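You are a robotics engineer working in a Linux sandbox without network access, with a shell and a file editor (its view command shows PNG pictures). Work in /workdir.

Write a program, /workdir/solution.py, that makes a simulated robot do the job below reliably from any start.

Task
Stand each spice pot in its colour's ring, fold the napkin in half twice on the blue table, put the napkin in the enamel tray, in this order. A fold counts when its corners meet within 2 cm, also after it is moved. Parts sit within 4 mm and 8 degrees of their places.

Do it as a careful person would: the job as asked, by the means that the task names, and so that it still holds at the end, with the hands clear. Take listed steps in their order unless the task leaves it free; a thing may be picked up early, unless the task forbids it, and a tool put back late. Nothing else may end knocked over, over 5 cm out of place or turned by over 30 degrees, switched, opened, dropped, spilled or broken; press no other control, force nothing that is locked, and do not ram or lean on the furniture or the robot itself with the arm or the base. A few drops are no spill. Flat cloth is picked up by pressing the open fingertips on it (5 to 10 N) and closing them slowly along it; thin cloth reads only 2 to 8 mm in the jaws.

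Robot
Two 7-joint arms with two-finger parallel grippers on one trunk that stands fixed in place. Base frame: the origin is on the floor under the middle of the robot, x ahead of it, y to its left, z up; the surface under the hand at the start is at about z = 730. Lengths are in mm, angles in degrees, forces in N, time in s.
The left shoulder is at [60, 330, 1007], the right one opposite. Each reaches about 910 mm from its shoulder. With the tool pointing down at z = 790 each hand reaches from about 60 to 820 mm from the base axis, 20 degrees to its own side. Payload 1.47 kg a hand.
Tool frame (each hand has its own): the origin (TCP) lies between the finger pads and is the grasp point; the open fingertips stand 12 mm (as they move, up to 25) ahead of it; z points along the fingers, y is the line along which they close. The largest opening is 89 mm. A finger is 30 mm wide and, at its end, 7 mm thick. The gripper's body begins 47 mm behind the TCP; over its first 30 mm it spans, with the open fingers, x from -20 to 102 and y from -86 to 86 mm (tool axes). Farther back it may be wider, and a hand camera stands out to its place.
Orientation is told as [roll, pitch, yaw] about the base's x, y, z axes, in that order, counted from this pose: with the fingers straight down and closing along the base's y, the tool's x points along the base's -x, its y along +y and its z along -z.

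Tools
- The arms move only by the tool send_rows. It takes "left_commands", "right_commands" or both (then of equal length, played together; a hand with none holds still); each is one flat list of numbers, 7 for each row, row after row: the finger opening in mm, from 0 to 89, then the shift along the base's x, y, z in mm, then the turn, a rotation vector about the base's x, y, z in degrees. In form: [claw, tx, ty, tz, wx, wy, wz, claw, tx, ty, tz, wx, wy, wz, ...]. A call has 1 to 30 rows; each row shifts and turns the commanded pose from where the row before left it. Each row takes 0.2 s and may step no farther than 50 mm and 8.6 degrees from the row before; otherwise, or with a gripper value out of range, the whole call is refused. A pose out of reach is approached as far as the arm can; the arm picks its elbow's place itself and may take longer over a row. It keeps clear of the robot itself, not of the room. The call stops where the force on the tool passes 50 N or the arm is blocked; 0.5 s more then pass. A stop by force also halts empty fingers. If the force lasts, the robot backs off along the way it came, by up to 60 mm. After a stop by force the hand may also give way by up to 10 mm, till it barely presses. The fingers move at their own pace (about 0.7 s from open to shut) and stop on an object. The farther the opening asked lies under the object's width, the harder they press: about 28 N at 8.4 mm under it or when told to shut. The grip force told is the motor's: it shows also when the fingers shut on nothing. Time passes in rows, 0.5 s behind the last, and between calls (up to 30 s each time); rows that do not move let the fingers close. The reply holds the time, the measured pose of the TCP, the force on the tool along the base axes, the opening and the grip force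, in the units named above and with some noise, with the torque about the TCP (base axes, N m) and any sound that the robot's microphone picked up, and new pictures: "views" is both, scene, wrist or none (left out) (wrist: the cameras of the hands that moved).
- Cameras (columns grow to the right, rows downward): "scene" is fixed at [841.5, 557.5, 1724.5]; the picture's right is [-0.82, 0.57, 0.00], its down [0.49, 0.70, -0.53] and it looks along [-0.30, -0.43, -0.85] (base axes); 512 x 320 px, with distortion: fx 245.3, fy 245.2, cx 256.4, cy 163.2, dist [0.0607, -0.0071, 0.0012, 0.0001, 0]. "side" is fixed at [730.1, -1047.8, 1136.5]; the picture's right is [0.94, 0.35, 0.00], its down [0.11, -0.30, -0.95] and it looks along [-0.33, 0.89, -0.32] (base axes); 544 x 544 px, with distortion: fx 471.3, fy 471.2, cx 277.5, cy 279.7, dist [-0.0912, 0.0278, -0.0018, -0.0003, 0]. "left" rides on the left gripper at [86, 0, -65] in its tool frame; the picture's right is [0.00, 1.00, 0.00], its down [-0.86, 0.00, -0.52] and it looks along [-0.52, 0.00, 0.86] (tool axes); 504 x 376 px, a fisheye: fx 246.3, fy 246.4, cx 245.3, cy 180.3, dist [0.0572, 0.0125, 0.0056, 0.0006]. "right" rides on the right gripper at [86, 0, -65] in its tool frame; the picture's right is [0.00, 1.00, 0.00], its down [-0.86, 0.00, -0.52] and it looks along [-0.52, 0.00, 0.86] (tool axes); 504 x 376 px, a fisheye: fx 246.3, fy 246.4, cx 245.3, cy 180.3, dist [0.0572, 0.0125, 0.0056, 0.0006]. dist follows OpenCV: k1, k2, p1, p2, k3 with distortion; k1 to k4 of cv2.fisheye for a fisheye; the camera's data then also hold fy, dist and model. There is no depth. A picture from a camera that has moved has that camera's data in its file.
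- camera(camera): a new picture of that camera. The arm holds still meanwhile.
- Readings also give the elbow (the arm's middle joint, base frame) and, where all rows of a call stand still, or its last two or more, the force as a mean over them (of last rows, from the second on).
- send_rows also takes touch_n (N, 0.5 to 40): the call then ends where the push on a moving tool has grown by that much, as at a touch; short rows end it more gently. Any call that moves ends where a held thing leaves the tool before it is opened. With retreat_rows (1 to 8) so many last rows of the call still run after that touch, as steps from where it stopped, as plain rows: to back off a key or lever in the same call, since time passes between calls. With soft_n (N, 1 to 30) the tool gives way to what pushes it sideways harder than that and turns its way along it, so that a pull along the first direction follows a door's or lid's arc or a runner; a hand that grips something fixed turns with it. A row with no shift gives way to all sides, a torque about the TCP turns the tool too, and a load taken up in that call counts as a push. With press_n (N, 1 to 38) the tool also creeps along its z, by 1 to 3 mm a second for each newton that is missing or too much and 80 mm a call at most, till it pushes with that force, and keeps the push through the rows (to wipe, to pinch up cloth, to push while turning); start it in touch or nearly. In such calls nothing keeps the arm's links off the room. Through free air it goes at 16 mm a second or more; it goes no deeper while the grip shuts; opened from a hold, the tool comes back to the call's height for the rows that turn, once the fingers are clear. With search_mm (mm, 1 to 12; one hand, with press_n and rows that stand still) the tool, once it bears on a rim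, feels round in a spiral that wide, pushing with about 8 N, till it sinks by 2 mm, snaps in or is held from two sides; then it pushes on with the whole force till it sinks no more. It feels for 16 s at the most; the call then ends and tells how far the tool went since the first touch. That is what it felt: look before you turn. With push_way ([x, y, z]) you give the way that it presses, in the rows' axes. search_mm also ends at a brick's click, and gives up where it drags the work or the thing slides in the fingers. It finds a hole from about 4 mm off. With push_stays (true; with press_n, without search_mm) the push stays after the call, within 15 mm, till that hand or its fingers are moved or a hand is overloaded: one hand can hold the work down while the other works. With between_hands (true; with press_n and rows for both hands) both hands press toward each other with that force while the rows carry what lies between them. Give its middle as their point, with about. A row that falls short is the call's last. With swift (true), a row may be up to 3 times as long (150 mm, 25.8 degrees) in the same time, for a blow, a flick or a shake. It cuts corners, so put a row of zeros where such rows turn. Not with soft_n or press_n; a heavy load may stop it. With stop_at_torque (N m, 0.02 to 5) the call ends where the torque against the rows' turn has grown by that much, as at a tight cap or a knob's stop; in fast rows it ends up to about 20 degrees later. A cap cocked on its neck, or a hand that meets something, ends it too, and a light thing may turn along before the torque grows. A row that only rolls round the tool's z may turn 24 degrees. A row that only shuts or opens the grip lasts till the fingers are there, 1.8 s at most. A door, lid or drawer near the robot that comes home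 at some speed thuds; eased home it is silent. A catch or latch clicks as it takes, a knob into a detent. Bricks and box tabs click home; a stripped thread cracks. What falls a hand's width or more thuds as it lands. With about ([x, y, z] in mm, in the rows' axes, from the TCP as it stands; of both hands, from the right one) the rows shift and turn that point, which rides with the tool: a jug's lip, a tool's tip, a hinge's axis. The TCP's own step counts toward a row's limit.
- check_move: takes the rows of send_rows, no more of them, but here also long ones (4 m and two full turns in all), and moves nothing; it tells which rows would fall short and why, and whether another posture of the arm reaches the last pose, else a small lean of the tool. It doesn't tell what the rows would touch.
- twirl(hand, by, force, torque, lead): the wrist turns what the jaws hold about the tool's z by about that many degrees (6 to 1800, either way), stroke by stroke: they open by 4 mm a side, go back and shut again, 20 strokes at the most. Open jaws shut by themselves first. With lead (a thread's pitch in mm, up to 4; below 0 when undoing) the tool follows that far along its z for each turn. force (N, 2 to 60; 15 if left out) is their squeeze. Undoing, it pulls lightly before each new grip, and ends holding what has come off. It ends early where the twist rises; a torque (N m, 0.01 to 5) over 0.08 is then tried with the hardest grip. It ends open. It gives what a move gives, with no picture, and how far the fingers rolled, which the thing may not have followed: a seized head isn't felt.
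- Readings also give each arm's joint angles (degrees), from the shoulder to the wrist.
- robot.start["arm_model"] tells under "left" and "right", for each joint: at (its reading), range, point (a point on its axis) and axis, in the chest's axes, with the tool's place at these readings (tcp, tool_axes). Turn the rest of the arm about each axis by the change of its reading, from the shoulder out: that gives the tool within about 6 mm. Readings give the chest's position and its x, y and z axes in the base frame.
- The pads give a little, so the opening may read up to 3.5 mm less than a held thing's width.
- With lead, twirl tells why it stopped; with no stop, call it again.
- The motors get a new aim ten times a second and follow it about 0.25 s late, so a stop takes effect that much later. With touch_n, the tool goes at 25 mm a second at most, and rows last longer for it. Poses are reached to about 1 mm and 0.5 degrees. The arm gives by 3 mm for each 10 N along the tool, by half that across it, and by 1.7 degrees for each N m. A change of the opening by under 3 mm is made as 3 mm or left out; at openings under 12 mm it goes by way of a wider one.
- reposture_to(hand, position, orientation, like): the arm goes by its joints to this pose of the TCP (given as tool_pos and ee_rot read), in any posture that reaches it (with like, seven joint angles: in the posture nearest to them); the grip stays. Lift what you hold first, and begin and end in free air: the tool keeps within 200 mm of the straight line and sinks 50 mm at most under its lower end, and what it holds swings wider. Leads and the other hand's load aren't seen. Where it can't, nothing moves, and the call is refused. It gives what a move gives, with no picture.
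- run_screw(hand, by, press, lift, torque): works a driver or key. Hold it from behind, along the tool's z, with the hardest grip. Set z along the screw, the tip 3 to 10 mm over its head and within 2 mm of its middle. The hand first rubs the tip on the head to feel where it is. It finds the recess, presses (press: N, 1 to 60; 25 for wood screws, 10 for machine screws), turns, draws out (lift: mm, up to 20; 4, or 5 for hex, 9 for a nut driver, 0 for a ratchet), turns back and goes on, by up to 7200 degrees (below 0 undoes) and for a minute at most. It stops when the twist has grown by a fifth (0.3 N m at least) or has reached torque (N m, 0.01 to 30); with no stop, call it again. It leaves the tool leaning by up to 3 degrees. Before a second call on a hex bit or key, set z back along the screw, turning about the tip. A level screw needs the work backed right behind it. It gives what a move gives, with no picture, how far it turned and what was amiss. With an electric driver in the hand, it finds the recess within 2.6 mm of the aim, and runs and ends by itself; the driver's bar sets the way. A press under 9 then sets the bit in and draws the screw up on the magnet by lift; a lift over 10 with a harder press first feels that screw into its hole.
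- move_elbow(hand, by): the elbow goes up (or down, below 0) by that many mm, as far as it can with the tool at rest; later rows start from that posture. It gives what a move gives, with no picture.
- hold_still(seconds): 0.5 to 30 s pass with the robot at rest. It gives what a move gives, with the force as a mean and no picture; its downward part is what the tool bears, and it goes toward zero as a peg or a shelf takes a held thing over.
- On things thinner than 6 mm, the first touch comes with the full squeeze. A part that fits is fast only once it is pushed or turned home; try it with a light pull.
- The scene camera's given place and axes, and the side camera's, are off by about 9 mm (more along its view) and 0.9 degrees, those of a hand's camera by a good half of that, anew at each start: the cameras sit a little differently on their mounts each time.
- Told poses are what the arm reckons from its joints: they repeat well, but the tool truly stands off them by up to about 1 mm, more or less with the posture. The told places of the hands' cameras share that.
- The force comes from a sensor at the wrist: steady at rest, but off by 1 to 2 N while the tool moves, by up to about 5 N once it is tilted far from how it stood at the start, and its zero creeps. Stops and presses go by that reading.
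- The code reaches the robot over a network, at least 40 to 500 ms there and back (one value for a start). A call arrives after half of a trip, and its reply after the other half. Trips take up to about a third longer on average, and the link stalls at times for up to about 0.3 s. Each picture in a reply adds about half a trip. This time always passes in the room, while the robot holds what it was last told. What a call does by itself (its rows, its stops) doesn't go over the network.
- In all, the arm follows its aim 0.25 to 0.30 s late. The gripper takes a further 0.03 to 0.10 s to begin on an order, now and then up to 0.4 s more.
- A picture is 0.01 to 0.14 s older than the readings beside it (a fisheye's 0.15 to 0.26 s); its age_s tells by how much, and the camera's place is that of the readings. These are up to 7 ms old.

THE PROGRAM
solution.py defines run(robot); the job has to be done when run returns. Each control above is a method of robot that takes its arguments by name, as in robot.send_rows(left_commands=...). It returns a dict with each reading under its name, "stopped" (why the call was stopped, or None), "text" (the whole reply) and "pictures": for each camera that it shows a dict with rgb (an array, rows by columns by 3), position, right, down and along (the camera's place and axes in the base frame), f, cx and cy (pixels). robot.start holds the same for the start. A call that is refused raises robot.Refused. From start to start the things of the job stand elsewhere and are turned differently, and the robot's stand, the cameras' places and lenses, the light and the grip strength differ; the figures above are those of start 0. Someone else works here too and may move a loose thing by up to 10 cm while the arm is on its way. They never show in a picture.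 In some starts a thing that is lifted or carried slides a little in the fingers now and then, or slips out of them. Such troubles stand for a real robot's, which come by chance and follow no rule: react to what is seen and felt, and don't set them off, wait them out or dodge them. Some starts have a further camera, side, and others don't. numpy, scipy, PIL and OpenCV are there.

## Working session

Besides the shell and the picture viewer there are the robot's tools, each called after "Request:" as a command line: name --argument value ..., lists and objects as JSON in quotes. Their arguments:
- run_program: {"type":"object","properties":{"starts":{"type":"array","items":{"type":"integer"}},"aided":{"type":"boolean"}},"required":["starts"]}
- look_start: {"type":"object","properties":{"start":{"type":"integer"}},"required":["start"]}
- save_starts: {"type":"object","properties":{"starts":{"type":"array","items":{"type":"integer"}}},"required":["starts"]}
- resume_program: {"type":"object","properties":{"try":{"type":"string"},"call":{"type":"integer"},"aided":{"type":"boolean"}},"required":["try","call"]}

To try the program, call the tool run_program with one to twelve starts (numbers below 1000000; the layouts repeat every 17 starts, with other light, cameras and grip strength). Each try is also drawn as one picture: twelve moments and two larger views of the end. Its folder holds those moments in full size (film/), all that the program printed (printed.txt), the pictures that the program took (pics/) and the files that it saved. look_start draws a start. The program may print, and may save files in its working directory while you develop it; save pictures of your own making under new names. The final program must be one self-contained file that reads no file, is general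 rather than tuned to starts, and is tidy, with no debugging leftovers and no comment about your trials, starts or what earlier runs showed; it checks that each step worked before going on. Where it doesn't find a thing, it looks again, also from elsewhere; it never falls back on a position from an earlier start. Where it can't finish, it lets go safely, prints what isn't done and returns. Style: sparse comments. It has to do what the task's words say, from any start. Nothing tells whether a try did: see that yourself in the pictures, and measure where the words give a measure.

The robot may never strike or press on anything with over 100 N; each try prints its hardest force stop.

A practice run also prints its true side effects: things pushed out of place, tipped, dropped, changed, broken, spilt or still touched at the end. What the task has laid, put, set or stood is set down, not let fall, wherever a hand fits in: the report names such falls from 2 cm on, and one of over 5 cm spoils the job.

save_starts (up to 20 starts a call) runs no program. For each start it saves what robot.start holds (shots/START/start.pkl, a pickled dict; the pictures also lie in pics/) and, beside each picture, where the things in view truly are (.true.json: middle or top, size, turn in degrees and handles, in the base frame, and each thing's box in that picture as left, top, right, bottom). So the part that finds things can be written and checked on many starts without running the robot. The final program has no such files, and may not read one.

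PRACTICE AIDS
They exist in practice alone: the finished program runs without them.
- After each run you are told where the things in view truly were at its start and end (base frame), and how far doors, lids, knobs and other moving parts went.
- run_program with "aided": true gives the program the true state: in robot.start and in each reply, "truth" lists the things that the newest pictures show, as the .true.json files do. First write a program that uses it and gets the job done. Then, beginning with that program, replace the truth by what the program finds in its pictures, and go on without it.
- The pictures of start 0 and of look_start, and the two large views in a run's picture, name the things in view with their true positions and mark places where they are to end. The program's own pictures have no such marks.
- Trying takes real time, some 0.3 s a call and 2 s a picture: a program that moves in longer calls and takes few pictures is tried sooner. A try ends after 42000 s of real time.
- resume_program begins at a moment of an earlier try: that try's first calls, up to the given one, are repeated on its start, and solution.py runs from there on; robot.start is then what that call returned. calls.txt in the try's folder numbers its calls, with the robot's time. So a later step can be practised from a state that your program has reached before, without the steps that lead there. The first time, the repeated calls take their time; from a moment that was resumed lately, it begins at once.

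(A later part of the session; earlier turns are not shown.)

```bash
cd /workdir && cat m2_sight.py m5_linen.py
```

```text
# Tints are log(red / green), log(blue / green) and half the log of the brightness, all against the blue table's.
COLOURS = {"purple": (0.6, 0.55, 0), "black": (0.16, -0.02, -0.35), "blue": (-0.2, 0.42, -0.1),
           "green": (-0.48, -0.5, -0.15), "red": (1.05, -0.09, -0.15), "orange": (0.71, -0.66, -0.05),
           "white": (0.18, -0.1, 0.25), "yellow": (0.36, -1.0, 0)}
GROUNDS = {"table": (0, 0, 0), "shade": (0, 0, -0.17), "teal": (-0.45, -0.12, -0.1), "wood": (0.45, -0.22, -0.35)}
NAMES = [*COLOURS, *GROUNDS]
CAMERA = np.array([86.0, 0, -65])


def circle(count):
    return way(np.arange(count) * 360 / count).T


def sample(image, pixels):
    """The image at these (column, row) places."""
    flat = np.float32(pixels).reshape(-1, 2)
    grid = np.resize(flat, (len(flat) // 1000 + 1, 1000, 2))
    values = cv2.remap(image, grid, None, cv2.INTER_LINEAR, borderMode=cv2.BORDER_REPLICATE)
    return values.reshape(-1, *image.shape[2:])[:len(flat)].reshape(pixels.shape[:-1] + image.shape[2:])


class View:
    """A hand camera's picture. `mount` corrects the camera's told place and axes."""

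    def __init__(self, picture, mount, gap):
        self.picture, self.image = picture, picture["rgb"].astype(np.float32)
        self.focal, self.centre = np.array([picture["f"], picture["fy"]]), np.array([picture["cx"], picture["cy"]])
        self.angles = np.linspace(0, np.pi, 1000)
        self.radii = self.angles * np.polyval([*picture["dist"][::-1], 1], self.angles ** 2)
        self.told = np.array([picture[k] for k in ("right", "down", "along")], float).T
        self.names = None
        self.aim(np.zeros(6))
        self.clear = self.unhidden(gap)
        self.aim(mount)
        light = np.log(cv2.GaussianBlur(self.image, (0, 0), 0.8) + 8)
        tint = np.dstack([light[..., 0] - light[..., 1], light[..., 2] - light[..., 1], light.mean(-1) / 2])
        blue = (self.clear > 0) & (abs(tint[..., 0] + 0.22) < 0.16) & (abs(tint[..., 1] - 0.18) < 0.12)
        self.tint = tint - np.median(tint[blue | ~blue.any()], 0)

    def aim(self, mount):
        self.place, self.axes = self.picture["position"] + self.told @ mount[:3], self.told @ turn(mount[3:])

    def unhidden(self, gap):
        """1 where the picture shows neither the open gripper nor the lens's rim."""
        rows, columns = np.indices(self.image.shape[:2])
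        clear = np.uint8((np.hypot(columns - self.centre[0], rows - self.centre[1]) < 1.17 * self.focal[0]) & (rows < 325))
        tool = self.told @ np.array([[0, 1, 0], [-0.857, 0, -0.515], [-0.515, 0, 0.857]])
        for side in (-1, 1) * (gap > 10):
            outline = [(gap / 2 - 4, reach_of_tips(gap) + 4), (gap / 2 + 13, reach_of_tips(gap) + 4), (gap / 2 - 8, -47),
                       (gap / 2 + 32, -25), (95, -47)]
            corners = [[x, side * y, z] for x in (-20, 20) for y, z in outline] - CAMERA
            cv2.fillConvexPoly(clear, cv2.convexHull(np.int32(self.pixels(self.place + corners @ tool.T))), 0)
        clear[[0, -1]] = clear[:, [0, -1]] = 0
        return clear.astype(np.float32)

    def pixels(self, points):
        local = (points - self.place) @ self.axes
        aside = np.hypot(local[..., 0], local[..., 1]) + 1e-9
        radius = np.interp(np.arctan2(aside, local[..., 2]), self.angles, self.radii)
        return local[..., :2] * (radius / aside)[..., None] * self.focal + self.centre

    def ground(self, pixels, z):
        """Where these pixels' rays meet the height z."""
        flat = (pixels - self.centre) / self.focal
        radius = np.hypot(flat[..., 0], flat[..., 1])[..., None] + 1e-9
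        angle = np.interp(radius, self.radii, self.angles)
        rays = np.concatenate([flat * np.sin(angle) / radius, np.cos(angle)], -1) @ self.axes.T
        return self.place[:2] + rays[..., :2] * (z - self.place[2]) / np.minimum(rays[..., 2:], -0.05)

    def read(self, image, places, z):
        """What an image of this view shows at these places of the height z."""
        return sample(image, self.pixels(np.concatenate([places, np.full_like(places[..., :1], z, float)], -1)))

    def sees(self, places, z):
        return self.read(self.clear, places, z) > 0.99

    def paint(self, colour):
        """1 where the picture is nearer to this colour than to any other."""
        if self.names is None:
            tints = [*COLOURS.values(), *GROUNDS.values()]
            self.names = np.argmin([((self.tint - np.float32(t)) ** 2).sum(-1) for t in tints], 0)
        return (self.names == NAMES.index(colour)) * self.clear

    def snap(self, points, normals, reach=2.5):
        """The shift that lays these outline points on the picture's edges."""
        steps, shift = np.arange(-reach, reach + 0.1, 0.25), np.zeros(2)
        smooth = cv2.GaussianBlur(self.image, (0, 0), 0.7)
        for _ in range(2):
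            lines = points[:, None] + shift + normals[:, None] * steps[:, None]
            slope = np.linalg.norm(sample(smooth, lines + 0.7 * normals[:, None]) - sample(smooth, lines - 0.7 * normals[:, None]), axis=-1)
            peak = np.maximum(slope - 0.6 * slope.max(1, keepdims=True), 1e-6)
            offset, weight = peak @ steps / peak.sum(1), np.minimum(slope.max(1) / 15, 1) * sample(self.clear, points)
            shift += least_squares(lambda s: np.r_[weight * (normals @ s - offset), 0.1 * s], [0, 0], loss="cauchy", f_scale=0.5).x
        return shift


def grid(reach, step):
    line = np.arange(-(reach // step), reach // step + 1) * step
    return np.stack(np.meshgrid(line, line, indexing="ij"), -1)


def spot_filter(radius, width, step):
    """Averages over a ring; over a disc if `radius` is 0."""
    kernel = np.float32(abs(np.linalg.norm(grid(radius + width + step, step), axis=-1) - radius) <= width)
    return kernel / kernel.sum()


class Eyes:
    """The hands' cameras, and a map of where they have seen the bare table."""

    def __init__(self, rig):
        self.rig, self.mount = rig, {h: np.zeros(6) for h in HANDS}
        self.places = grid(900, 5)[70:-70] + [650, -50]
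        self.bare, self.seen = np.zeros((2, *self.places.shape[:2]), bool)

    def view(self, hand):
        return View(self.rig.robot.camera(camera=hand)["pictures"][hand], self.mount[hand], self.rig.gap(hand))

    def look(self, hand, target, distance, twist=0, slant=19, tilt=0):
        """A view of `target`, which lies `slant` degrees off the fingers' line; None if the hand cannot get there."""
        rig, out = self.rig, self.rig.bearing(hand, target)
        offset = CAMERA + distance * np.array([-np.sin(np.radians(slant)), 0, np.cos(np.radians(slant))])
        for lean in (0, 10, -10, 20, 30, -20, 40, 50, 60):
            axes = facing(out + twist, lean, out) @ turn([0, tilt, 0])
            place = target - axes @ offset
            if place[2] > TABLE + 125 and rig.flies(hand, place, axes):
                return self.view(hand) if rig.fly(hand, place, axes) else None
        return None

    def chart(self, view):
        tint = view.read(view.tint, self.places, TABLE)
        near = np.linalg.norm(self.places - view.place[:2], axis=-1) < 1.4 * (view.place[2] - TABLE)
        seen = near & view.sees(self.places, TABLE)
        self.seen |= seen
        self.bare |= seen & (np.hypot(tint[..., 0], tint[..., 1]) < 0.1) & (abs(tint[..., 2]) < 0.25)

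    def room(self, places, small=0):
        """How far these places are from anything but bare table and things under `small` across."""
        blocked = ~self.bare
        if small:
            blocked = cv2.morphologyEx(np.uint8(blocked), cv2.MORPH_OPEN, np.uint8(spot_filter(0, small / 2, 5) > 0)) > 0
        room = np.float32(5 * ndi.distance_transform_edt(~blocked))
        return sample(room, ((places - self.places[0, 0]) / 5)[..., ::-1])
NAPKIN, PITCH, STRIPE = 340, 40, 10
TRAY, RIM, TRAY_FLOOR = 118, TABLE + 24, TABLE + 4


class Tray:
    """Its middle, and the heading from the wall that the left hand takes toward that middle."""

    def __init__(self, centre, angle):
        self.centre, self.angle = np.asarray(centre, float), angle

    def toward(self, direction):
        return way(heading(direction) - wrap(heading(direction) - self.angle, 90))

    def handle(self, z, opening=None):
        return at(self.centre - (TRAY - 1.5) * way(self.angle), z), facing(self.angle + 90), opening

    def inset(self, places):
        """How far inside the walls these places lie."""
        return TRAY - np.abs((places - self.centre) @ np.array([way(self.angle), way(self.angle + 90)]).T).max(-1)

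    def rim(self):
        """Points on the straight parts of the rim's outer edge, and their outward normals."""
        normals = np.repeat(way(self.angle + 90 * np.arange(4)).T, 11, 0)
        return self.centre + TRAY * normals + np.tile(np.linspace(-95, 95, 11), 4)[:, None] * across(normals.T).T, normals


def find_tray(view, guess, reach):
    """The tray within `reach` of the guess, or None."""
    places = guess.centre + grid(reach + 180, 3)
    tint, seen = view.read(view.tint, places, RIM), view.sees(places, RIM)
    warmth = tint[..., 0] - tint[..., 1]
    pale, bare = (np.float32(np.where(seen, m, 0.5)) for m in ((warmth > 0.2) & (warmth < 0.55), warmth < 0.2))
    best, offsets = (0, None), grid(175, 3)
    for angle in guess.angle + np.arange(-45, 45, 3):
        inset = Tray([0, 0], angle).inset(offsets)
        bands = [np.float32(abs(inset - depth) < 4) for depth in (5, -6)]
        fit = np.prod([cv2.filter2D(m, -1, band / band.sum())[60:-60, 60:-60] for m, band in zip((pale, bare), bands)], 0)
        if fit.max() > best[0]:
            best = fit.max(), Tray(places[60:-60, 60:-60].reshape(-1, 2)[fit.argmax()], angle)
    print("   ## tray fit", round(float(best[0]), 2))
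    return settle_tray(view, best[1]) if best[0] > 0.45 else None


def settle_tray(view, tray):
    steps = np.arange(-6, 6.1, 0.5)
    for _ in range(2):
        points, normals = tray.rim()
        tint = view.read(view.tint, points[:, None] + normals[:, None] * steps[:, None], RIM)
        warm = np.clip((tint[..., 0] - tint[..., 1] - 0.1) / 0.2, 0, 1)
        edges = points + normals * (12 * warm.mean(1) - 6)[:, None]
        clear = np.maximum(warm[:, 0] - warm[:, -1], 0) * view.sees(points, RIM)
        start = np.r_[tray.centre, tray.angle, 0]
        misses = lambda p: np.r_[(Tray(p[:2], p[2]).inset(edges) - p[3]) * clear, (p - start) * [0.1, 0.1, 0.1, 2]]
        pose = least_squares(misses, start, loss="cauchy").x
        tray = Tray(pose[:2], pose[2])
    return tray


def find_napkin(view, middle, reach, allowed, z=TABLE + 2, warmth=0.28, least=2000):
    """The napkin at the `allowed` places round `middle`, as if it lay at the height z; or None."""
    places = middle + grid(reach, 1)
    tint, seen = view.read(view.tint, places, z), view.sees(places, z)
    possible = seen & allowed(places) & (abs(tint[..., 1] + 0.1) < 0.3)
    red = ndi.binary_opening(possible & (tint[..., 0] > 0.58), iterations=2)
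    cloth = possible & (tint[..., 0] - tint[..., 1] > warmth) & (ndi.distance_transform_edt(~red) < 19)
    labels, _ = ndi.label(ndi.binary_opening(cloth, iterations=2))
    counts = np.bincount(labels[red], minlength=2)[1:]
    return Napkin(places, tint[..., 0], ndi.binary_fill_holes(labels == 1 + counts.argmax()), seen) if counts.max() > least else None


class Napkin:
    """What a view shows of the napkin, on a grid of millimetres."""

    def __init__(self, places, red, mask, seen):
        self.places, self.red, self.mask = places, red, mask
        self.area, self.middle = mask.sum() / NAPKIN ** 2, places[mask].mean(0)
        self.whole = ndi.binary_erosion(seen, iterations=3)[mask].all()
        line = max(cv2.findContours(np.uint8(mask), cv2.RETR_EXTERNAL, cv2.CHAIN_APPROX_NONE)[0], key=len)[:, 0]
        self.outline = places[line[:, 1], line[:, 0]]

    def covers(self, places):
        return sample(np.float32(self.mask), (places - self.places[0, 0])[..., ::-1])

    def extreme(self, direction):
        reach = self.outline @ unit(direction)
        return np.average(self.outline, 0, np.exp(reach - reach.max())) + 2.5 * unit(direction)

    def corners(self):
        """Near left, far left, far right, near right."""
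        angle = wrap(cv2.minAreaRect(np.float32(self.outline))[2], 90)
        return np.array([self.extreme(way(angle + a)) for a in (135, 45, -45, -135)])

    def stripes(self, spot, angle, spread=20):
        """Clarity and wave vector of the stripes round `spot` that follow each other about along `angle`, and a point on one."""
        near = self.mask & (np.linalg.norm(self.places - spot, axis=-1) < 48)
        offsets, red = (self.places[near] - spot)[::3], self.red[near][::3]
        weights = np.exp(-(offsets ** 2).sum(1) / (2 * 26 ** 2))
        white = np.average(red, 0, weights) - red
        waves = np.array([way(angle + a) / pitch for a in range(-spread, spread + 1, 2) for pitch in range(PITCH - 5, PITCH + 3)])
        sums = np.exp(2j * np.pi * waves @ offsets.T) @ (weights * white) / np.sqrt(weights @ white ** 2 * weights.sum())
        k = np.abs(sums).argmax()
        return abs(sums[k]), waves[k], spot + waves[k] * np.angle(sums[k]) / (2 * np.pi * waves[k] @ waves[k])

    def stack(self, inward, hems=(0, 0), expected=(10, 10)):
        """The corner from which both ways `inward` lead: the outline's, and the top layer's as its stripes tell.

        `hems` say how far from the edges the first stripes lie."""
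        tip = self.extreme(-inward.sum(0))
        near = self.outline[np.linalg.norm(self.outline - tip, axis=1) < 45] @ inward.T
        low, short = np.percentile(near, 4, axis=0) - 2, np.array(expected, float)
        for _ in range(2):
            spot = (low + np.maximum(short, 0) + 42) @ inward
            _, waves, points = map(np.array, zip(*(self.stripes(spot, heading(d)) for d in inward)))
            phases = (waves * (points - low @ inward)).sum(1) * PITCH - hems
            short = np.linalg.solve(PITCH * waves @ inward.T, expected + wrap(phases - expected, PITCH))
        top = low + short
        for k in (0, 1):
            strip = near[near[:, k] < top[k] - 5]
            if short[k] > 11 and len(strip) > 5:
                low[1 - k] = np.percentile(strip[:, 1 - k], 4) - 2
        return low @ inward, top @ inward

    def sides(self):
        """Left, far, right, near."""
        corners = self.corners()
        return np.linalg.norm(corners - np.roll(corners, -1, 0), axis=1)

    def flat(self):
        return self.area > 0.92 and self.sides().min() > NAPKIN - 28

    def points(self):
        """The outline's sharp points, each with how much it looks like one of the napkin's own corners."""
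        found, patch = [], grid(40, 4).reshape(-1, 2)
        patch = patch[np.linalg.norm(patch, axis=1) < 42]
        tips = [self.extreme(d) for d in circle(36)]
        for point in sorted(tips, key=lambda p: self.covers(p + patch).mean()):
            if all(norm(point - other) > 60 for _, other in found):
                cloth = self.covers(point + patch)
                inward = unit(cloth @ patch)
                sides = [self.stripes(point + 45 * inward, heading(inward) + a, 30) for a in (-45, 45)]
                wedge = np.all([patch @ wave > 0 for _, wave, _ in sides], 0)
                overlap = (wedge * cloth).sum() / np.maximum(wedge, cloth).sum()
                found.append((overlap * min(sides[0][0], sides[1][0], 0.38) / 0.38, point))
        return found

    def hold(self, corner, inward):
        """The place and closing direction nearest to a corner at which both fingers stand on the cloth."""
        spots, choices = corner + grid(66, 2).reshape(-1, 2), []
        for twist in (0, -12, 12, -25, 25, -40, 40):
            closing = way(heading(inward) + twist)
            fingers = [[side * depth * closing + w * across(closing) for depth in (23, 31) for w in (-10, 0, 10)] for side in (-1, 1)]
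            cover = self.covers(spots[:, None] + np.reshape(fingers, (-1, 2))).mean(1)
            cost = np.linalg.norm(spots - corner, axis=1) + abs(twist) / 4 + 150 * (1 - cover)
            choices.append((cost.min(), spots[cost.argmin()], closing))
        return min(choices, key=lambda choice: choice[0])[1:]
```

```bash
cd /workdir && cat cloth_driver.py spy.py; cat cl.sh om.py t21.py ds.py
```

```text
import sys,os,traceback; sys.path.insert(0,'/workdir')
from spy import *
def watch(S,L):
    P=[(0,3),(1,3),(2,3)]
    def after(name,pairs):
        f=getattr(L,name)
        def g(*a,**k):
            r=f(*a,**k); S.offs(pairs,name); return r
        setattr(L,name,g)
    see=L.see_napkin
    def sn(*a,**k):
        r=see(*a,**k); S.nap(); return r
    L.see_napkin=sn
    after('spread',[(1,0),(2,3)]); after('square_up',[(1,0),(2,3)]); after('see_half',[(1,0),(2,3)]); after('quartered',P)
def run(robot):
    S=Spy(robot); g=Rig(S); e=Eyes(g); sp=Spices(g,e); n=int(os.getcwd().split('start')[-1])
    try:
        sp.stand_pots() if n>=1000 else sp.calibrate()
        L=Linen(g,e,sp.stand); watch(S,L)
        L.fold_and_put_away(); S.offs([(0,3),(1,3),(2,3)],'home')
    except Exception: print('   ## Error',traceback.format_exc())
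import sys,time,glob,json,numpy as np
src=''.join(open(f).read()+'\n\n' for f in sorted(glob.glob('/workdir/m[0-9]_*.py')))
exec(compile(src,'lib','exec'))
np.set_printoptions(precision=1,suppress=True,linewidth=200)
class Spy:
    def __init__(s,robot,path='log.txt'):
        s.r=robot; s.start=robot.start; s.Refused=robot.Refused; s.T={}; s.take(robot.start); sys.stdout=open(path,'w',buffering=1); s.n=0; s.t0=time.time(); s.k=0; s.watch=False; s.joints=False
    def take(s,r):
        for t in r.get('truth',[]): s.T[t['name']]=t
    def __getattr__(s,name):
        f=getattr(s.r,name)
        def call(**kw):
            t=time.time(); s.n+=1
            if s.watch and name=='send_rows': kw['views']='scene'
            try: r=f(**kw)
            except s.Refused as e: print(s.n,name,'REFUSED',str(e)[:200]); raise
            s.take(r)
            if r.get('pictures') and s.T and kw.get('views')!='scene':
                s.k+=1; import pickle; pickle.dump({'pics':r['pictures'],'truth':dict(s.T),'n':s.n},open(f'shot{s.k:03d}.pkl','wb'))
            if 'left_tool_pos' in r:
                hs=[h for h in('left','right') if h+'_commands' in kw or kw.get('hand')==h]
                o=' '.join(f'{k}={v}' for k,v in kw.items() if k in('press_n','touch_n','search_mm'))
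                print(s.n,name[:4],o,f"{time.time()-t:.0f}s t{r['t']:.0f}",(r['stopped'] or '')[:60],*[f"|{h[0]} {np.round(r[h+'_tool_pos']).astype(int)} y{r[h+'_ee_rot'][2]:.0f} F{np.round(r[h+'_contact_force']).astype(int)} gap{r[h+'_finger_gap']} g{r[h+'_gripper_force']:.0f}"+(f" T{np.round(np.array(r[h+'_wrist_torque'])*1000).astype(int)}" if 'press_n' in kw else '')+(f" q{np.round(r[h+'_joint angles']).astype(int)} e{r[h+'_elbow'][1]:.0f}" if name!='send_rows' or s.joints else '') for h in hs])
                for l in r['text'].split('\n'):
                    if not l.startswith(('stopped in','t:','left_','right_','chest','left joints','right joints')): print('     >',l[:200])
                if s.watch and name=='send_rows': print('      W',np.array(s.T['napkin']['own_corners']).astype(int).tolist())
            else: print(s.n,name,kw)
            return r
        return call
    def nap(s,tag=''):
        t=s.T['napkin']; C=np.array(t['own_corners']); D=np.linalg.norm(C[:,None]-C,axis=2)
        print('   NAP',tag,f'#{s.n}',C.astype(int).tolist(),t['lies_open'],t['top_z'],'d',[int(D[a,b]) for a,b in((0,1),(1,2),(2,3),(3,0),(0,2),(1,3))]); return C
    def offs(s,pairs,tag=''):
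        C=np.array(s.T['napkin']['own_corners']); print('   ## offs',tag,f'#{s.n}',[(C[a]-C[b]).round().astype(int).tolist() for a,b in pairs],'max',round(np.linalg.norm(C[:,None]-C,axis=2).max()))
def variant(vs):
    k=int(open('/workdir/q.txt').read()); open('/workdir/q.txt','w').write(str(k+1)); v=vs[k%len(vs)]; print('   ## variant',v); return v
def shot(g,c,z=1060):
    g.rest('right'); g.rise(['left']); g.grip(['left'],88); a=0 if c[0]<480 else 130
    if not g.swing('left',at(np.array(c)+way(a)*150,z),facing(a)): print('   ## look failed')
    return g.robot.camera(camera='left')['pictures']['left']
def ttray(S):
    t=S.T['linen tray']; return Tray(t['top'][:2],t['yaw']-360*(t['yaw']>90))
n=${2:-$(./last.sh | sed 's/_start.*//; s/.*runs.//')}; for d in runs/${n}_start*; do echo "== ${d##*/}"; grep -E "${1:-## (napkin|hems|stack|true #|offs|Err|TROUBLE)|Trouble|Error|REFUSED|>}" $d/log.txt | sed 's/   ## //; s/np.float64//g; s/, /,/g; s/  */ /g' | cut -c1-150; done
# om.py half px cols run:n[,n] ...
import sys,glob,pickle,cv2,numpy as np
from mont import mont
from cam import ortho
half=float(sys.argv[1]); px=int(sys.argv[2]); cols=int(sys.argv[3]); ims=[]
for a in sys.argv[4:]:
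    r,ns=a.split(':'); ns=[int(n) for n in ns.split(',')]
    for f in sorted(glob.glob(f'runs/{r}/shot*.pkl')):
        d=pickle.load(open(f,'rb')); T=d['truth']
        if d['n'] not in ns: continue
        for h,p in d['pics'].items():
            if h not in('left','right'): continue
            C=np.array(T['napkin']['own_corners']); c=np.array(T['napkin']['centre'])
            im=ortho(p,c[0]-half,c[0]+half,c[1]-half,c[1]+half,732,2*half/px).copy()
            for i,q in enumerate(C):
                u=(int((c[1]+half-q[1])*px/2/half),int((c[0]+half-q[0])*px/2/half)); cv2.circle(im,u,2,(0,255,0),-1); cv2.putText(im,str(i),(u[0]+3,u[1]),0,0.4,(0,255,0),1)
            cv2.putText(im,f"{r} #{d['n']}",(5,15),0,0.5,(255,255,0),1); ims.append(im)
mont(ims,'v/m.png',cols)
from ds import *
import sys
for r in sorted(glob.glob(sys.argv[1])):
    t=open(r+'/log.txt').read(); ns={int(m[2]):(m[1],m[3]) for m in re.finditer(r'## lag ([^\n]*)\n +## ltrue #(\d+) ([^\n]*)',t)}
    if not ns: continue
    for name,n,h,mk,gap,tcp,T in pshots(r):
        if n not in ns: continue
        v=mk(); x=v.told@np.array([0,-0.857,-0.515]); a=heading(x); inward=np.array([-way(a),way(a+90)]); tip=tcp[:2]
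        tr=Tray(T['linen tray']['top'][:2],T['linen tray']['yaw'])
        b=find_napkin(v,tip-55*inward[1],70,lambda p:((tip-p)@inward[1]>10),least=300)
        c=find_napkin(v,tip+[30,100]@inward,110,lambda p:((p-tip)@inward[1]>10)&((p-tip)@inward[0]<70)&(tr.inset(p)<-3),TABLE+7,least=500)
        if not(b and c): print(name,n,bool(b),bool(c)); continue
        corner=b.extreme(-inward.sum(0)); Lb=((c.outline-corner)@inward[1]).max()
        print(name,n,ns[n][0],'Lb',round(Lb),'est',round(2*Lb-340),c.whole,ns[n][1][:36])
from spy import *
import pickle
from mont import mont
def shots(pat='runs/076*'):
    for r in sorted(glob.glob(pat)):
        out=[]
        for f in sorted(glob.glob(r+'/shot*.pkl')):
            d=pickle.load(open(f,'rb'))
            for h,p in d['pics'].items():
                if h in HANDS: out.append((h,p,d['truth']))
        yield r.split('/')[-1],out
POTN=['salt','pepper','chilli','turmeric','coriander','cumin','ginger','cloves']
import re
def mounts(name):
    L=[np.array(m.split(),float) for m in re.findall(r'## cal \d+ \[([^\]]*)\]',open(f'runs/{name}/log.txt').read())]
    return {'right':L[-2],'left':L[-1]}
def pshots(pat):
    for r in sorted(glob.glob(pat)):
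        name=r.split('/')[-1]; M=mounts(name); log=open(r+'/log.txt').read().split('\n'); gaps={}; tcp={}; cur={'left':88.,'right':88.}; P={}
        for l in log:
            m=re.match(r'(\d+) ',l)
            if not m: continue
            for h,p,gp in re.findall(r'\|([lr]) \[([^\]]*)\].*?gap([\d.]+)',l): h={'l':'left','r':'right'}[h]; cur[h]=float(gp); P[h]=np.array(p.split(),float)
            gaps[int(m[1])]=dict(cur); tcp[int(m[1])]=dict(P)
        for f in sorted(glob.glob(r+'/shot*.pkl')):
            d=pickle.load(open(f,'rb'))
            for h,p in d['pics'].items():
                if h in HANDS: yield name,d['n'],h,(lambda p=p,h=h,n=d['n'],M=M,gaps=gaps:View(p,M[h],gaps[n][h])),gaps[d['n']][h],tcp[d['n']].get(h),d['truth']
CN=dict(zip(POTN,['white','black','red','yellow','green','blue','orange','purple']))
```

```bash
cd /workdir && cat m3_pots.py m4_spices.py
```

```text
POT_RADIUS, POT_HEIGHT, CAP = 15, 56, 21.5
STAND, RING, RING_TOP, SEAT = 77, 18.5, TABLE + 26, TABLE + 11


def pot_outline(view, centre, axis, length=POT_HEIGHT):
    """Points on a pot's outline in the picture, and their outward normals."""
    first = unit(np.cross(axis, [1, 2, 3]))
    rim = centre + POT_RADIUS * circle(36) @ [first, np.cross(axis, first)]
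    ends = view.pixels(np.vstack([rim + axis * length / 2, rim - axis * length / 2]))
    hull = cv2.convexHull(np.float32(ends))[:, 0]
    hull = np.vstack([hull, hull[:1]])
    run = np.r_[0, np.cumsum(np.linalg.norm(np.diff(hull, axis=0), axis=1))]
    points = np.stack([np.interp(np.linspace(0, run[-1], 48, endpoint=False), run, hull[:, k]) for k in (0, 1)], 1)
    normals = (np.roll(points, -1, 0) - np.roll(points, 1, 0))[:, ::-1] * [1, -1]
    return points, normals / np.linalg.norm(normals, axis=1, keepdims=True)


def outline_fit(view, colour, centres, axis, length=POT_HEIGHT):
    """How well a pot of this colour and axis fits at each of these middles."""
    middle = centres.mean(0)
    points, normals = pot_outline(view, middle, axis, length)
    points = points + (view.pixels(centres) - view.pixels(middle))[:, None]
    margin = max(2.2, 2.5 * view.focal[0] / norm(middle - view.place))
    inner, outer, own = points - margin * normals, points + margin * normals, view.paint(colour)
    contrast = np.minimum(np.linalg.norm(sample(view.tint, inner) - sample(view.tint, outer), axis=-1) / 0.2, 1)
    return (contrast * (0.25 + 0.75 * sample(own, inner)) * (1 - sample(own, outer)) * sample(view.clear, inner)).mean(1)


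def match_pot(view, colour, centre, axis, reach, length=POT_HEIGHT):
    """The best fit within `reach` of `centre`, at its height, and where that is."""
    centres = centre + np.insert(grid(reach, reach / 10).reshape(-1, 2), 2, 0, 1)
    scores = outline_fit(view, colour, centres, axis, length)
    return scores.max(), np.average(centres, 0, np.exp(100 * (scores - scores.max())))


def match_cap(view, colour, spot, floor, reach):
    """How well the cap of a pot that stands on `floor` fits near `spot`, and how far off it is."""
    score, centre = match_pot(view, colour, at(spot, floor + POT_HEIGHT - CAP / 2), UP, reach, CAP)
    return score, norm(centre[:2] - spot)


def settle_pot(view, centre, axis):
    for _ in range(2):
        centre = at(view.ground(view.pixels(centre) + view.snap(*pot_outline(view, centre, axis)), centre[2]), centre[2])
    return centre


def pot_spots(view, colour, z):
    """Middles of the pot-sized patches of this colour."""
    places = view.place[:2] + grid(1.3 * (view.place[2] - z), 2)
    patch = view.read(view.paint(colour), places, z)
    depth = 2 * ndi.distance_transform_edt(cv2.GaussianBlur(patch, (0, 0), 1) > 0.5)
    labels, count = ndi.label(depth > 4)
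    peaks = ndi.maximum_position(depth, labels, range(1, count + 1))
    return [places[p] for p in sorted(peaks, key=lambda p: -depth[p]) if 6 < depth[p] < 22][:8]


def rings_at(pose):
    """The rings' middles for the stand's x, y and turn."""
    return pose[:2] + np.vstack([[0, 0], 54 * way(pose[2] + np.arange(7) * 360 / 7).T])


def best_pose(maps, places, turns):
    """The stand's pose at which the rings' maps sum highest, and their mean there."""
    best, step, size = (-1, None), places[1, 0, 0] - places[0, 0, 0], len(places)
    maps = [np.pad(m, 40) for m in maps]
    for angle in turns:
        starts = 40 + np.int32(np.round(rings_at(np.array([0, 0, angle])) / step))
        total = sum(m[i:i + size, j:j + size] for m, (i, j) in zip(maps, starts)) / len(maps)
        if total.max() > best[0]:
            best = total.max(), np.r_[places.reshape(-1, 2)[total.argmax()], angle]
    return best


def ring_points(view, middles):
    """Points on the crests of the rings near these middles, and how clear each is."""
    spokes, steps = circle(32), np.arange(-3.5, 3.6, 0.25)
    lines = middles[:, None, None] + spokes[:, None] * (RING + steps[:, None])
    light = view.read(cv2.GaussianBlur(view.image.max(-1), (0, 0), 0.6), lines, RING_TOP)
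    height = light.max(-1) - np.maximum(light[..., 0], light[..., -1])
    crest = np.maximum(light - (light.max(-1) - 0.5 * height - 1e-3)[..., None], 0)
    points = middles[:, None] + spokes * (RING + crest @ steps / crest.sum(-1))[..., None]
    return points, np.minimum(height / 25, 1) * view.sees(points, RING_TOP)


def settle_stand(view, pose, weights=np.ones(8)):
    for _ in range(3):
        points, clear = ring_points(view, rings_at(pose))
        misses = lambda p: np.r_[((np.linalg.norm(points - rings_at(p)[:, None], axis=-1) - RING) * clear * weights[:, None]).ravel(),
                                 0.1 * (p - pose)]
        pose = least_squares(misses, pose, loss="cauchy", f_scale=0.4).x
    return pose


def empty_stand(view):
    """The empty stand's pose, its white ring the first of the outer ones, and its rings' colours; or None."""
    places = view.place[:2] + grid(1.7 * (view.place[2] - RING_TOP), 2)
    light = view.read(np.log(view.image.max(-1) + 8), places, RING_TOP)
    crest = spot_filter(RING, 2, 2)
    ridge = cv2.filter2D(light, -1, crest) - np.maximum(*[cv2.filter2D(light, -1, spot_filter(r, 2, 2)) for r in (12, 24.5)])
    score, pose = best_pose([np.clip(ridge, 0, 0.15) * view.sees(places, RING_TOP)] * 8, places, np.arange(0, 51, 3))
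    if score < 0.06 or not view.sees(pose[:2] + 76 * circle(12), RING_TOP).all():
        return None
    pose = settle_stand(view, pose)
    tints = np.median(view.read(view.tint, rings_at(pose)[:, None] + RING * circle(24), RING_TOP), 1)
    _, order = linear_sum_assignment(((tints[:, None] - list(COLOURS.values())) ** 2).sum(-1))
    colours = [NAMES[k] for k in order]
    first = max(colours.index("white"), 1)
    return pose + [0, 0, (first - 1) * 360 / 7], colours[:1] + colours[first:] + colours[1:first]


def calibrate(views, poses, fixed=None):
    """A camera's mount, the stand's pose and the worst view's misfit, from views of the empty stand."""
    values = np.r_[np.zeros(6), poses[0] if fixed is None else fixed]
    for _ in range(2):
        crests = [ring_points(view, rings_at(pose)) for view, pose in zip(views, poses)]
        pixels = [v.pixels(np.insert(points, 2, RING_TOP, -1)) for v, (points, _) in zip(views, crests)]

        def misses(values):
            middles, out = rings_at(values[6:] if fixed is None else fixed)[:, None], []
            for view, pixel, (_, clear) in zip(views, pixels, crests):
                view.aim(values[:6])
                out.append((np.linalg.norm(view.ground(pixel, RING_TOP) - middles, axis=-1) - RING) * clear)
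            return np.r_[np.arcsinh(np.ravel(out)), values[:3] * 0.5, values[3:6] * 6]

        values = least_squares(misses, values).x
        poses = [values[6:]] * len(views)
        errors = misses(values)[:-6].reshape(len(views), -1)
    return values[:6], values[6:], np.sqrt((errors ** 2).mean(1)).max()


def find_stand(view, colours, filled):
    """The stand's pose by the colours of its rings and of the pots in them, or None."""
    places = view.place[:2] + grid(1.5 * (view.place[2] - RING_TOP), 2)
    maps = [cv2.filter2D(view.read(view.paint(c), places, z), -1, spot_filter(*shape, 2)) for c in colours
            for z, shape in [(SEAT + POT_HEIGHT, (0, 12)) if c in filled else (RING_TOP, (RING, 2))]]
    score, pose = best_pose(maps, places, range(0, 360, 3))
    return pose if score > 0.45 else None


def find_pot(view, colour, allowed, lying=False):
    """The best fit of an upright or lying pot of this colour at an allowed place: its score and middle."""
    best, z = (0, None), TABLE + (POT_RADIUS if lying else POT_HEIGHT / 2)
    for spot in filter(allowed, pot_spots(view, colour, 2 * z - TABLE)):
        for axis in np.insert(circle(24)[:12], 2, 0, 1) if lying else [UP]:
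            _, centre = match_pot(view, colour, at(spot, z), axis, 25 if lying else 20)
            best = max(best, match_pot(view, colour, centre, axis, 5), key=lambda fit: fit[0])
    return best


def fit_pot(views, colour, spot):
    """Score, middle and axis of a pot near `spot`: flat or upright on the table, or else anyhow on something."""
    def fit(spot, reach, step, lean, angle, floors):
        axis = -facing(angle, lean)[:, 2]
        rise = POT_HEIGHT / 2 * axis[2] + POT_RADIUS * norm(axis[:2])
        centres = np.vstack([np.insert(spot[:2] + grid(reach, step).reshape(-1, 2), 2, floor + rise, 1) for floor in floors])
        scores = np.mean([outline_fit(view, colour, centres, axis) for view in views], 0)
        centre = np.average(centres, 0, np.exp(100 * (scores - scores.max())))
        return scores.max() - 0.12 * (floors[0] > TABLE), centre, axis, lean, angle, floors

    raised = range(SEAT, TABLE + 47, 5)
    poses = [(0, 0, [TABLE]), (0, 0, raised)] + [(90, a, floors) for a in range(0, 180, 15) for floors in ([TABLE], raised)]
    poses += [(lean, angle, raised) for lean in (35, 65) for angle in range(0, 360, 24)]
    _, centre, _, lean, angle, floors = max((fit(spot, 30, 4, *pose) for pose in poses), key=lambda f: f[0])
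    fits = [fit(centre, 5, 1, lean, angle + twist, floors) for twist in range(-15, 16, 3)]
    weights = np.exp([50 * f[0] for f in fits])
    return max(f[0] for f in fits), *(np.average([f[k] for f in fits], 0, weights) for k in (1, 2))


def holes(view, centre, axis):
    """How clearly the end that `axis` points to shows the cap's six holes."""
    first = unit(np.cross(axis, [1, 2, 3]))
    rings = grid(3, 0.5).reshape(-1, 1, 2) + 8.5 * circle(36)
    tints = sample(view.tint, view.pixels(centre + axis * POT_HEIGHT / 2 + rings @ [first, np.cross(axis, first)]))
    waves = np.linalg.norm(np.fft.rfft(tints, axis=1), axis=-1)
    return (waves[:, 6] - waves[:, [4, 5, 7, 8]].max(1)).max()
GRIP = POT_HEIGHT - 10
SURVEY = [(430, -250), (700, -250), (700, -580), (400, -580), (430, 50), (700, 50)]


class Spices:
    """The right hand stands the pots in their rings."""

    def __init__(self, rig, eyes):
        self.rig, self.eyes = rig, eyes
        self.stand, self.colours, self.filled, self.spots = None, None, set(), {}

    def sight_stand(self):
        for spot in SURVEY:
            view = self.eyes.look("right", at(spot, TABLE), 360)
            found = view and empty_stand(view)
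            if found:
                self.stand, self.colours = found
                return
        raise Trouble("the spice stand was not found")

    def views_of_stand(self, hand, looks):
        views = filter(None, (self.eyes.look(hand, at(self.stand, RING_TOP), *look) for look in looks))
        return [(view, found[0]) for view in views if (found := empty_stand(view))]

    def calibrate(self):
        """Finds the stand, and from several views of it how the cameras truly sit on the hands."""
        rig, eyes = self.rig, self.eyes
        for _ in range(3):
            rig.rest("left")
            self.sight_stand()
            seen = self.views_of_stand("right", [(300, -50, 28), (190, -125, 17), (190, -35, 17), (190, 55, 17),
                                                 (210, 135, 17), (300, 40, 5)])
            if len(seen) < 3:
                continue
            eyes.mount["right"], self.stand, misfit = calibrate(*zip(*seen))
            print("   ## cal", len(seen), eyes.mount["right"], self.stand, misfit)
            rig.rest("right")
            seen = self.views_of_stand("left", [(330, 0, 5), (260, 0, 25), (330, -70, 19), (330, 70, 19)])
            if misfit < 0.8 and seen:
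                eyes.mount["left"], _, misfit = calibrate(*zip(*seen), fixed=self.stand)
                print("   ## cal", len(seen), eyes.mount["left"], misfit)
                if misfit < 1.5:
                    return rig.rest("left")
        raise Trouble("the cameras could not be checked against the spice stand")

    def track_stand(self, view, colour=None):
        """Notes the stand's pose; tells whether the view shows it."""
        pose = view and find_stand(view, self.colours, self.filled)
        if pose is not None:
            weights = [(c not in self.filled) * (1 + (c == colour)) for c in self.colours]
            self.stand = settle_stand(view, pose, np.array(weights))
        print("   ## stand", self.stand, pose)
        return pose is not None

    def seek_stand(self):
        need(any(self.track_stand(self.eyes.look("right", at(spot, TABLE), 330)) for spot in [self.stand, *SURVEY]),
             "the spice stand was not found again")

    def ring(self, colour):
        return rings_at(self.stand)[self.colours.index(colour)]

    def loose(self, spot):
        return norm(spot - self.stand[:2]) > STAND + 8 and self.eyes.room(spot, small=90) > 0

    def survey(self):
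        """Views of the whole of the right hand's part of the table."""
        views = list(filter(None, (self.eyes.look("right", at(spot, TABLE), 360) for spot in SURVEY)))
        for view in views:
            self.eyes.chart(view)
        return views

    def approach(self, colour):
        """The heading and lean of the hand that leave its fingers most room round this pot."""
        spot, out = self.spots[colour], self.rig.bearing("right", self.spots[colour])
        choices = []
        for twist in range(-90, 91, 15):
            fingers = spot + np.array([[x, y] for x in (-15, 0, 15) for y in (-36, -25, 25, 36)]) @ [way(out + twist), way(out + twist + 90)]
            room = min(self.room(fingers, colour), 18)
            choices += [(abs(twist) / 30 + abs(lean) / 3 - room, out + twist, lean) for lean in (0, 10, 20, 30, 40)]
        for _, angle, lean in sorted(choices):
            if self.rig.flies("right", at(spot, TABLE + GRIP), facing(angle, lean)):
                return angle, lean
        raise Trouble(f"the {colour} pot is out of reach")

    def room(self, places, colour):
        """How far these places are from the other pots and from all large things."""
        others = [np.linalg.norm(places - spot, axis=-1).min() - POT_RADIUS for c, spot in self.spots.items() if c != colour]
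        return min([self.eyes.room(places, small=70).min(), *others])

    def holds(self):
        return 25 < self.rig.gap("right") < 33

    def let_go(self, opening=40):
        self.rig.grip(["right"], opening)
        self.rig.rise(["right"], HIGH)
        self.rig.grip(["right"], OPEN)

    def lift(self, colour):
        self.rig.grip(["right"], 20)
        need(self.holds() and self.rig.rise(["right"], HIGH) and self.holds(), f"the {colour} pot is not in the fingers")

    def take(self, colour):
        """Picks the upright pot up; gives the hand's lean."""
        rig = self.rig
        for _ in range(4):
            angle, lean = self.approach(colour)
            guess, axes = self.spots[colour], facing(angle, lean)
            need(rig.fly("right", at(guess - 30 * way(angle), TABLE + 130), axes), f"the hand could not get over the {colour} pot")
            view = self.eyes.view("right")
            score, centre = find_pot(view, colour, self.loose)
            print("   ## pot", colour, round(score, 2), centre, round(find_pot(view, colour, self.loose, lying=True)[0], 2), angle, lean)
            need(score > max(0.45, find_pot(view, colour, self.loose, lying=True)[0]), f"the {colour} pot does not stand there")
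            self.spots[colour] = spot = settle_pot(view, centre, UP)[:2]
            if norm(spot - guess) > 12:
                continue
            rig.move({"right": [(at(spot, TABLE + z), axes, 48) for z in (115, 90)]})
            if rig.go("right", at(spot, TABLE + GRIP), touch_n=4):
                score, centre = match_pot(self.eyes.view("right"), colour, at(spot, TABLE + POT_HEIGHT / 2), UP, 10)
                print("   ## between", round(score, 2), round(norm(centre[:2] - spot), 1))
                if score > 0.12 and norm(centre[:2] - spot) < 5.5:
                    self.lift(colour)
                    return lean
            self.let_go(48)
        raise Trouble(f"the {colour} pot could not be picked up")

    def carry(self, place, angle, lean):
        """Takes the held pot over `place`, the wrist turning through its middle."""
        rig, here = self.rig, self.rig.place("right")
        middle = (here[:2] + place[:2]) / 2
        twists = [wrap(a - rig.bearing("right", p)) for a, p in ((heading(rig.axes("right")[:, 0]), here), (angle, place))]
        moved = rig.move({"right": [(at(middle, HIGH), facing(rig.bearing("right", middle) + np.mean(twists), lean)),
                                    (at(place, HIGH), facing(angle, lean))]}, step=30)
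        need(moved and self.holds(), "a pot was lost on its way")

    def lower(self, place):
        """Lowers the held pot till it bears; tells how far above `place` the hand then is."""
        rig = self.rig
        rig.go("right", place + 80 * UP, step=25)
        rig.go("right", place - 7 * UP, touch_n=3)
        need(self.holds(), "a pot slipped from the fingers")
        return rig.place("right")[2] - place[2]

    def seated(self, colour, view):
        score, off = match_cap(view, colour, self.ring(colour), SEAT, 12)
        print("   ## seated", round(score, 2), round(off, 1))
        return score > 0.5 and off < 5.5

    def put(self, colour, lean):
        rig = self.rig
        for _ in range(4):
            ring, out = self.ring(colour), rig.bearing("right", self.stand)
            angle = out + wrap(heading(ring - self.stand[:2]) + 90 - out, 180) * (colour != self.colours[0])
            self.carry(ring - (55 - lean) * way(angle), angle, lean)
            if not self.track_stand(self.eyes.view("right"), colour):
                self.seek_stand()
            elif norm(self.ring(colour) - ring) < 10:
                early = self.lower(at(self.ring(colour), SEAT + GRIP))
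                print("   ## depth", early)
                if early > 4:
                    self.wiggle()
                    print("   ## wiggled", rig.place("right")[2] - SEAT - GRIP)
                if early > -5:
                    self.let_go()
                    need(self.seated(colour, self.eyes.view("right")), f"the {colour} pot does not stand in its ring")
                    return
                rig.rise(["right"], HIGH)
        raise Trouble(f"the {colour} pot did not go into its ring")

    def wiggle(self):
        """The pot bears early: on the rim, or on the floor because it has slid in the fingers. This seats it either way."""
        loop = np.vstack([[0, 0], 1.8 * circle(8), [1.8, 0], [0, 0]])
        rows = [[20, *step, 0, 0, 0, 0] for step in np.diff(loop, axis=0)]
        self.rig.rows({"right": rows + [[20, *STILL]] * 8}, press_n=6, push_way=[0, 0, -1])

    def hints(self, colour):
        """Places where a strayed pot may be, the likeliest first."""
        if colour in self.spots:
            yield self.spots.pop(colour)
        fits = [find_pot(view, colour, self.loose, lying) for view in self.survey() for lying in (False, True)]
        score, centre = max(fits, key=lambda fit: fit[0])
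        print("   ## hint", round(score, 2), centre)
        if score > 0.3:
            yield centre[:2]
        self.seek_stand()
        yield self.stand[:2]

    def locate(self, colour):
        """The middle and axis of a pot that may lie anyhow."""
        for hint in self.hints(colour):
            views = list(filter(None, (self.eyes.look("right", at(hint, TABLE + 20), 220, twist, 26) for twist in (-70, 70))))
            spots = [s for view in views[:1] for s in pot_spots(view, colour, TABLE + 35) if norm(s - hint) < 110]
            fits = [fit_pot(views, colour, spot) for spot in spots[:4]]
            score, centre, axis = max(fits, key=lambda fit: fit[0], default=(0, None, None))
            print("   ## located", colour, round(score, 2), centre, np.round(axis, 2).tolist() if spots else None, len(views))
            if score > 0.5:
                return centre, axis
        raise Trouble(f"the {colour} pot was not found")

    def elbow_room(self, spot, angle, colour):
        """The room for standing up a pot that lies here along `angle`; none where the wrist could not do it."""
        out = spot - self.rig.arm["right"].shoulder[:2]
        if not 340 < norm(out) < 580 or abs(wrap(angle - heading(out) - 90, 180)) > 22:
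            return 0
        return min(self.room(spot + np.arange(-100, 101, 25)[:, None] * way(angle), colour), 100)

    def bench(self, colour):
        """A free place and heading for a pot to lie."""
        shoulder = self.rig.arm["right"].shoulder[:2]
        choices = [(shoulder + radius * way(out), out + 90 + twist) for radius in (470, 420, 520, 380, 550)
                   for out in range(-40, 76, 5) for twist in (0, -12, 12)]
        return max(choices, key=lambda choice: self.elbow_room(*choice, colour))

    def shift(self, colour, centre, axis):
        """Takes a pot as it lies and sets it down at a free place: upright if it nearly is, else flat."""
        rig, rise = self.rig, np.degrees(np.arcsin(axis[2]))
        hold = centre + axis * 18 * axis[2]
        choices = sorted((abs(roll) + lean, sign, lean, roll) for sign in (1, -1) for lean in (0, 10, 20, 30, 40)
                         for roll in (0, 10, -10, 20, -20))
        for _, sign, lean, roll in choices:
            axes, last = turn(roll * axis) @ facing(heading(sign * axis), lean), lean + sign * (90 * (rise > 50) - rise)
            place = hold - axes[:, 2] * (13 + abs(roll) / 3 + lean / 6) * norm(axis[:2])
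            if -12 < last < 55 and rig.flies("right", place, axes):
                break
        else:
            raise Trouble(f"the {colour} pot lies out of reach")
        need(rig.fly("right", place + 85 * UP, axes), f"the hand could not get over the {colour} pot")
        rig.go("right", place + 60 * UP, opening=44)
        if not rig.go("right", place, touch_n=4):
            need(rig.place("right")[2] < place[2] + 7, f"the fingers did not get round the {colour} pot")
            rig.go("right", rig.place("right") + 2 * UP)
        offset = (centre - rig.place("right")) @ axes
        self.lift(colour)
        spot, angle = self.bench(colour)
        twist = wrap(heading(sign * axis) - rig.bearing("right", centre))
        angle = rig.bearing("right", spot) if rise > 50 else angle - 180 * (twist < 0)
        place = at(spot, TABLE + (POT_HEIGHT / 2 if rise > 50 else POT_RADIUS)) - facing(angle, last) @ offset
        self.carry(place, angle, last)
        self.lower(place)
        self.let_go()
        self.spots[colour] = spot

    def stand_up(self, colour, centre, axis):
        """Takes a lying pot by its cap end and rolls it upright."""
        rig, ends = self.rig, []
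        for end in (at(unit(axis[:2]), 0), -at(unit(axis[:2]), 0)):
            need(rig.fly("right", at(centre + 45 * end, TABLE + 85), facing(heading(end))), f"the hand could not get over the {colour} pot")
            view = self.eyes.view("right")
            score, seen = match_pot(view, colour, at(centre, TABLE + POT_RADIUS), end, 10)
            need(score > 0.3, f"the {colour} pot has rolled away")
            seen = settle_pot(view, seen, end)
            ends.append((holes(view, seen, end), heading(end), seen))
        print("   ## ends", ends)
        _, angle, _ = max(ends)
        hold = (ends[0][2] + ends[1][2])[:2] / 2 + 16 * way(angle)

        def pose(z, lean, opening=None):
            return at(hold, TABLE + z) - 17.5 * facing(angle, lean)[:, 2], facing(angle, lean), opening

        need(rig.fly("right", *pose(75, -20)[:2]) and rig.move({"right": [pose(55, -20, 46)]}), f"the hand could not get over the {colour} pot")
        rig.move({"right": [pose(POT_RADIUS, -20)]}, touch_n=4)
        rig.grip(["right"], 20)
        rolled = self.holds() and rig.move({"right": [pose(40, -20), pose(58, 10), pose(60, 40), pose(58, 70)]}, step=12)
        rig.move({"right": [(rig.place("right") - (21 if rolled else 3) * UP,)]}, touch_n=3)
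        rig.grip(["right"], 50)
        rig.move({"right": [(rig.place("right") + 50 * UP,), (at(hold, HIGH), facing(angle, 30)), (at(hold, HIGH), facing(angle), OPEN)]}, step=25)
        self.spots[colour] = hold

    def recover(self, colour):
        """Finds a strayed pot and leaves it upright on the table; tells whether it stands in its ring after all."""
        for _ in range(6):
            centre, axis = self.locate(colour)
            height = centre[2] - TABLE
            if axis[2] > 0.93 and norm(centre[:2] - self.ring(colour)) < 6 and height < 47:
                return True
            if axis[2] > 0.93 and self.loose(centre[:2]) and height < 35:
                self.spots[colour] = centre[:2]
                return False
            if axis[2] < 0.25 and height < 22 and self.elbow_room(centre[:2], heading(axis), colour) > 55:
                self.stand_up(colour, centre, axis)
            else:
                self.shift(colour, centre, axis)
        raise Trouble(f"the {colour} pot could not be stood up")

    def unload(self, colour):
        """Leaves the hand empty and high."""
        if self.holds():
            self.rig.rise(["right"], HIGH)
            self.rig.go("right", at(self.bench(colour)[0], HIGH), step=30)
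            self.rig.go("right", at(self.rig.place("right"), TABLE + 20), touch_n=3)
        self.let_go(max(self.rig.claw["right"], 40))

    def stand_pots(self):
        self.calibrate()
        views = self.survey()
        for colour in COLOURS:
            score, centre = max((find_pot(view, colour, self.loose) for view in views), key=lambda fit: fit[0])
            if score > 0.3:
                self.spots[colour] = centre[:2]
        todo, tries = sorted(COLOURS, key=lambda c: c != self.colours[0]), dict.fromkeys(COLOURS, 0)
        while todo:
            colour = todo.pop(0)
            print("   ## ---", colour)
            tries[colour] += 1
            try:
                if not ((tries[colour] > 1 or colour not in self.spots) and self.recover(colour)):
                    lean = self.take(colour)
                    del self.spots[colour]
                    self.put(colour, lean)
                self.filled.add(colour)
            except Trouble as trouble:
                print("   ## TROUBLE", trouble)
                self.unload(colour)
                if tries[colour] < 6:
                    todo.insert(0 if tries[colour] < 3 else len(todo), colour)
        need(len(self.filled) == len(COLOURS), "not in their rings: " + ", ".join(c for c in COLOURS if c not in self.filled))
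```

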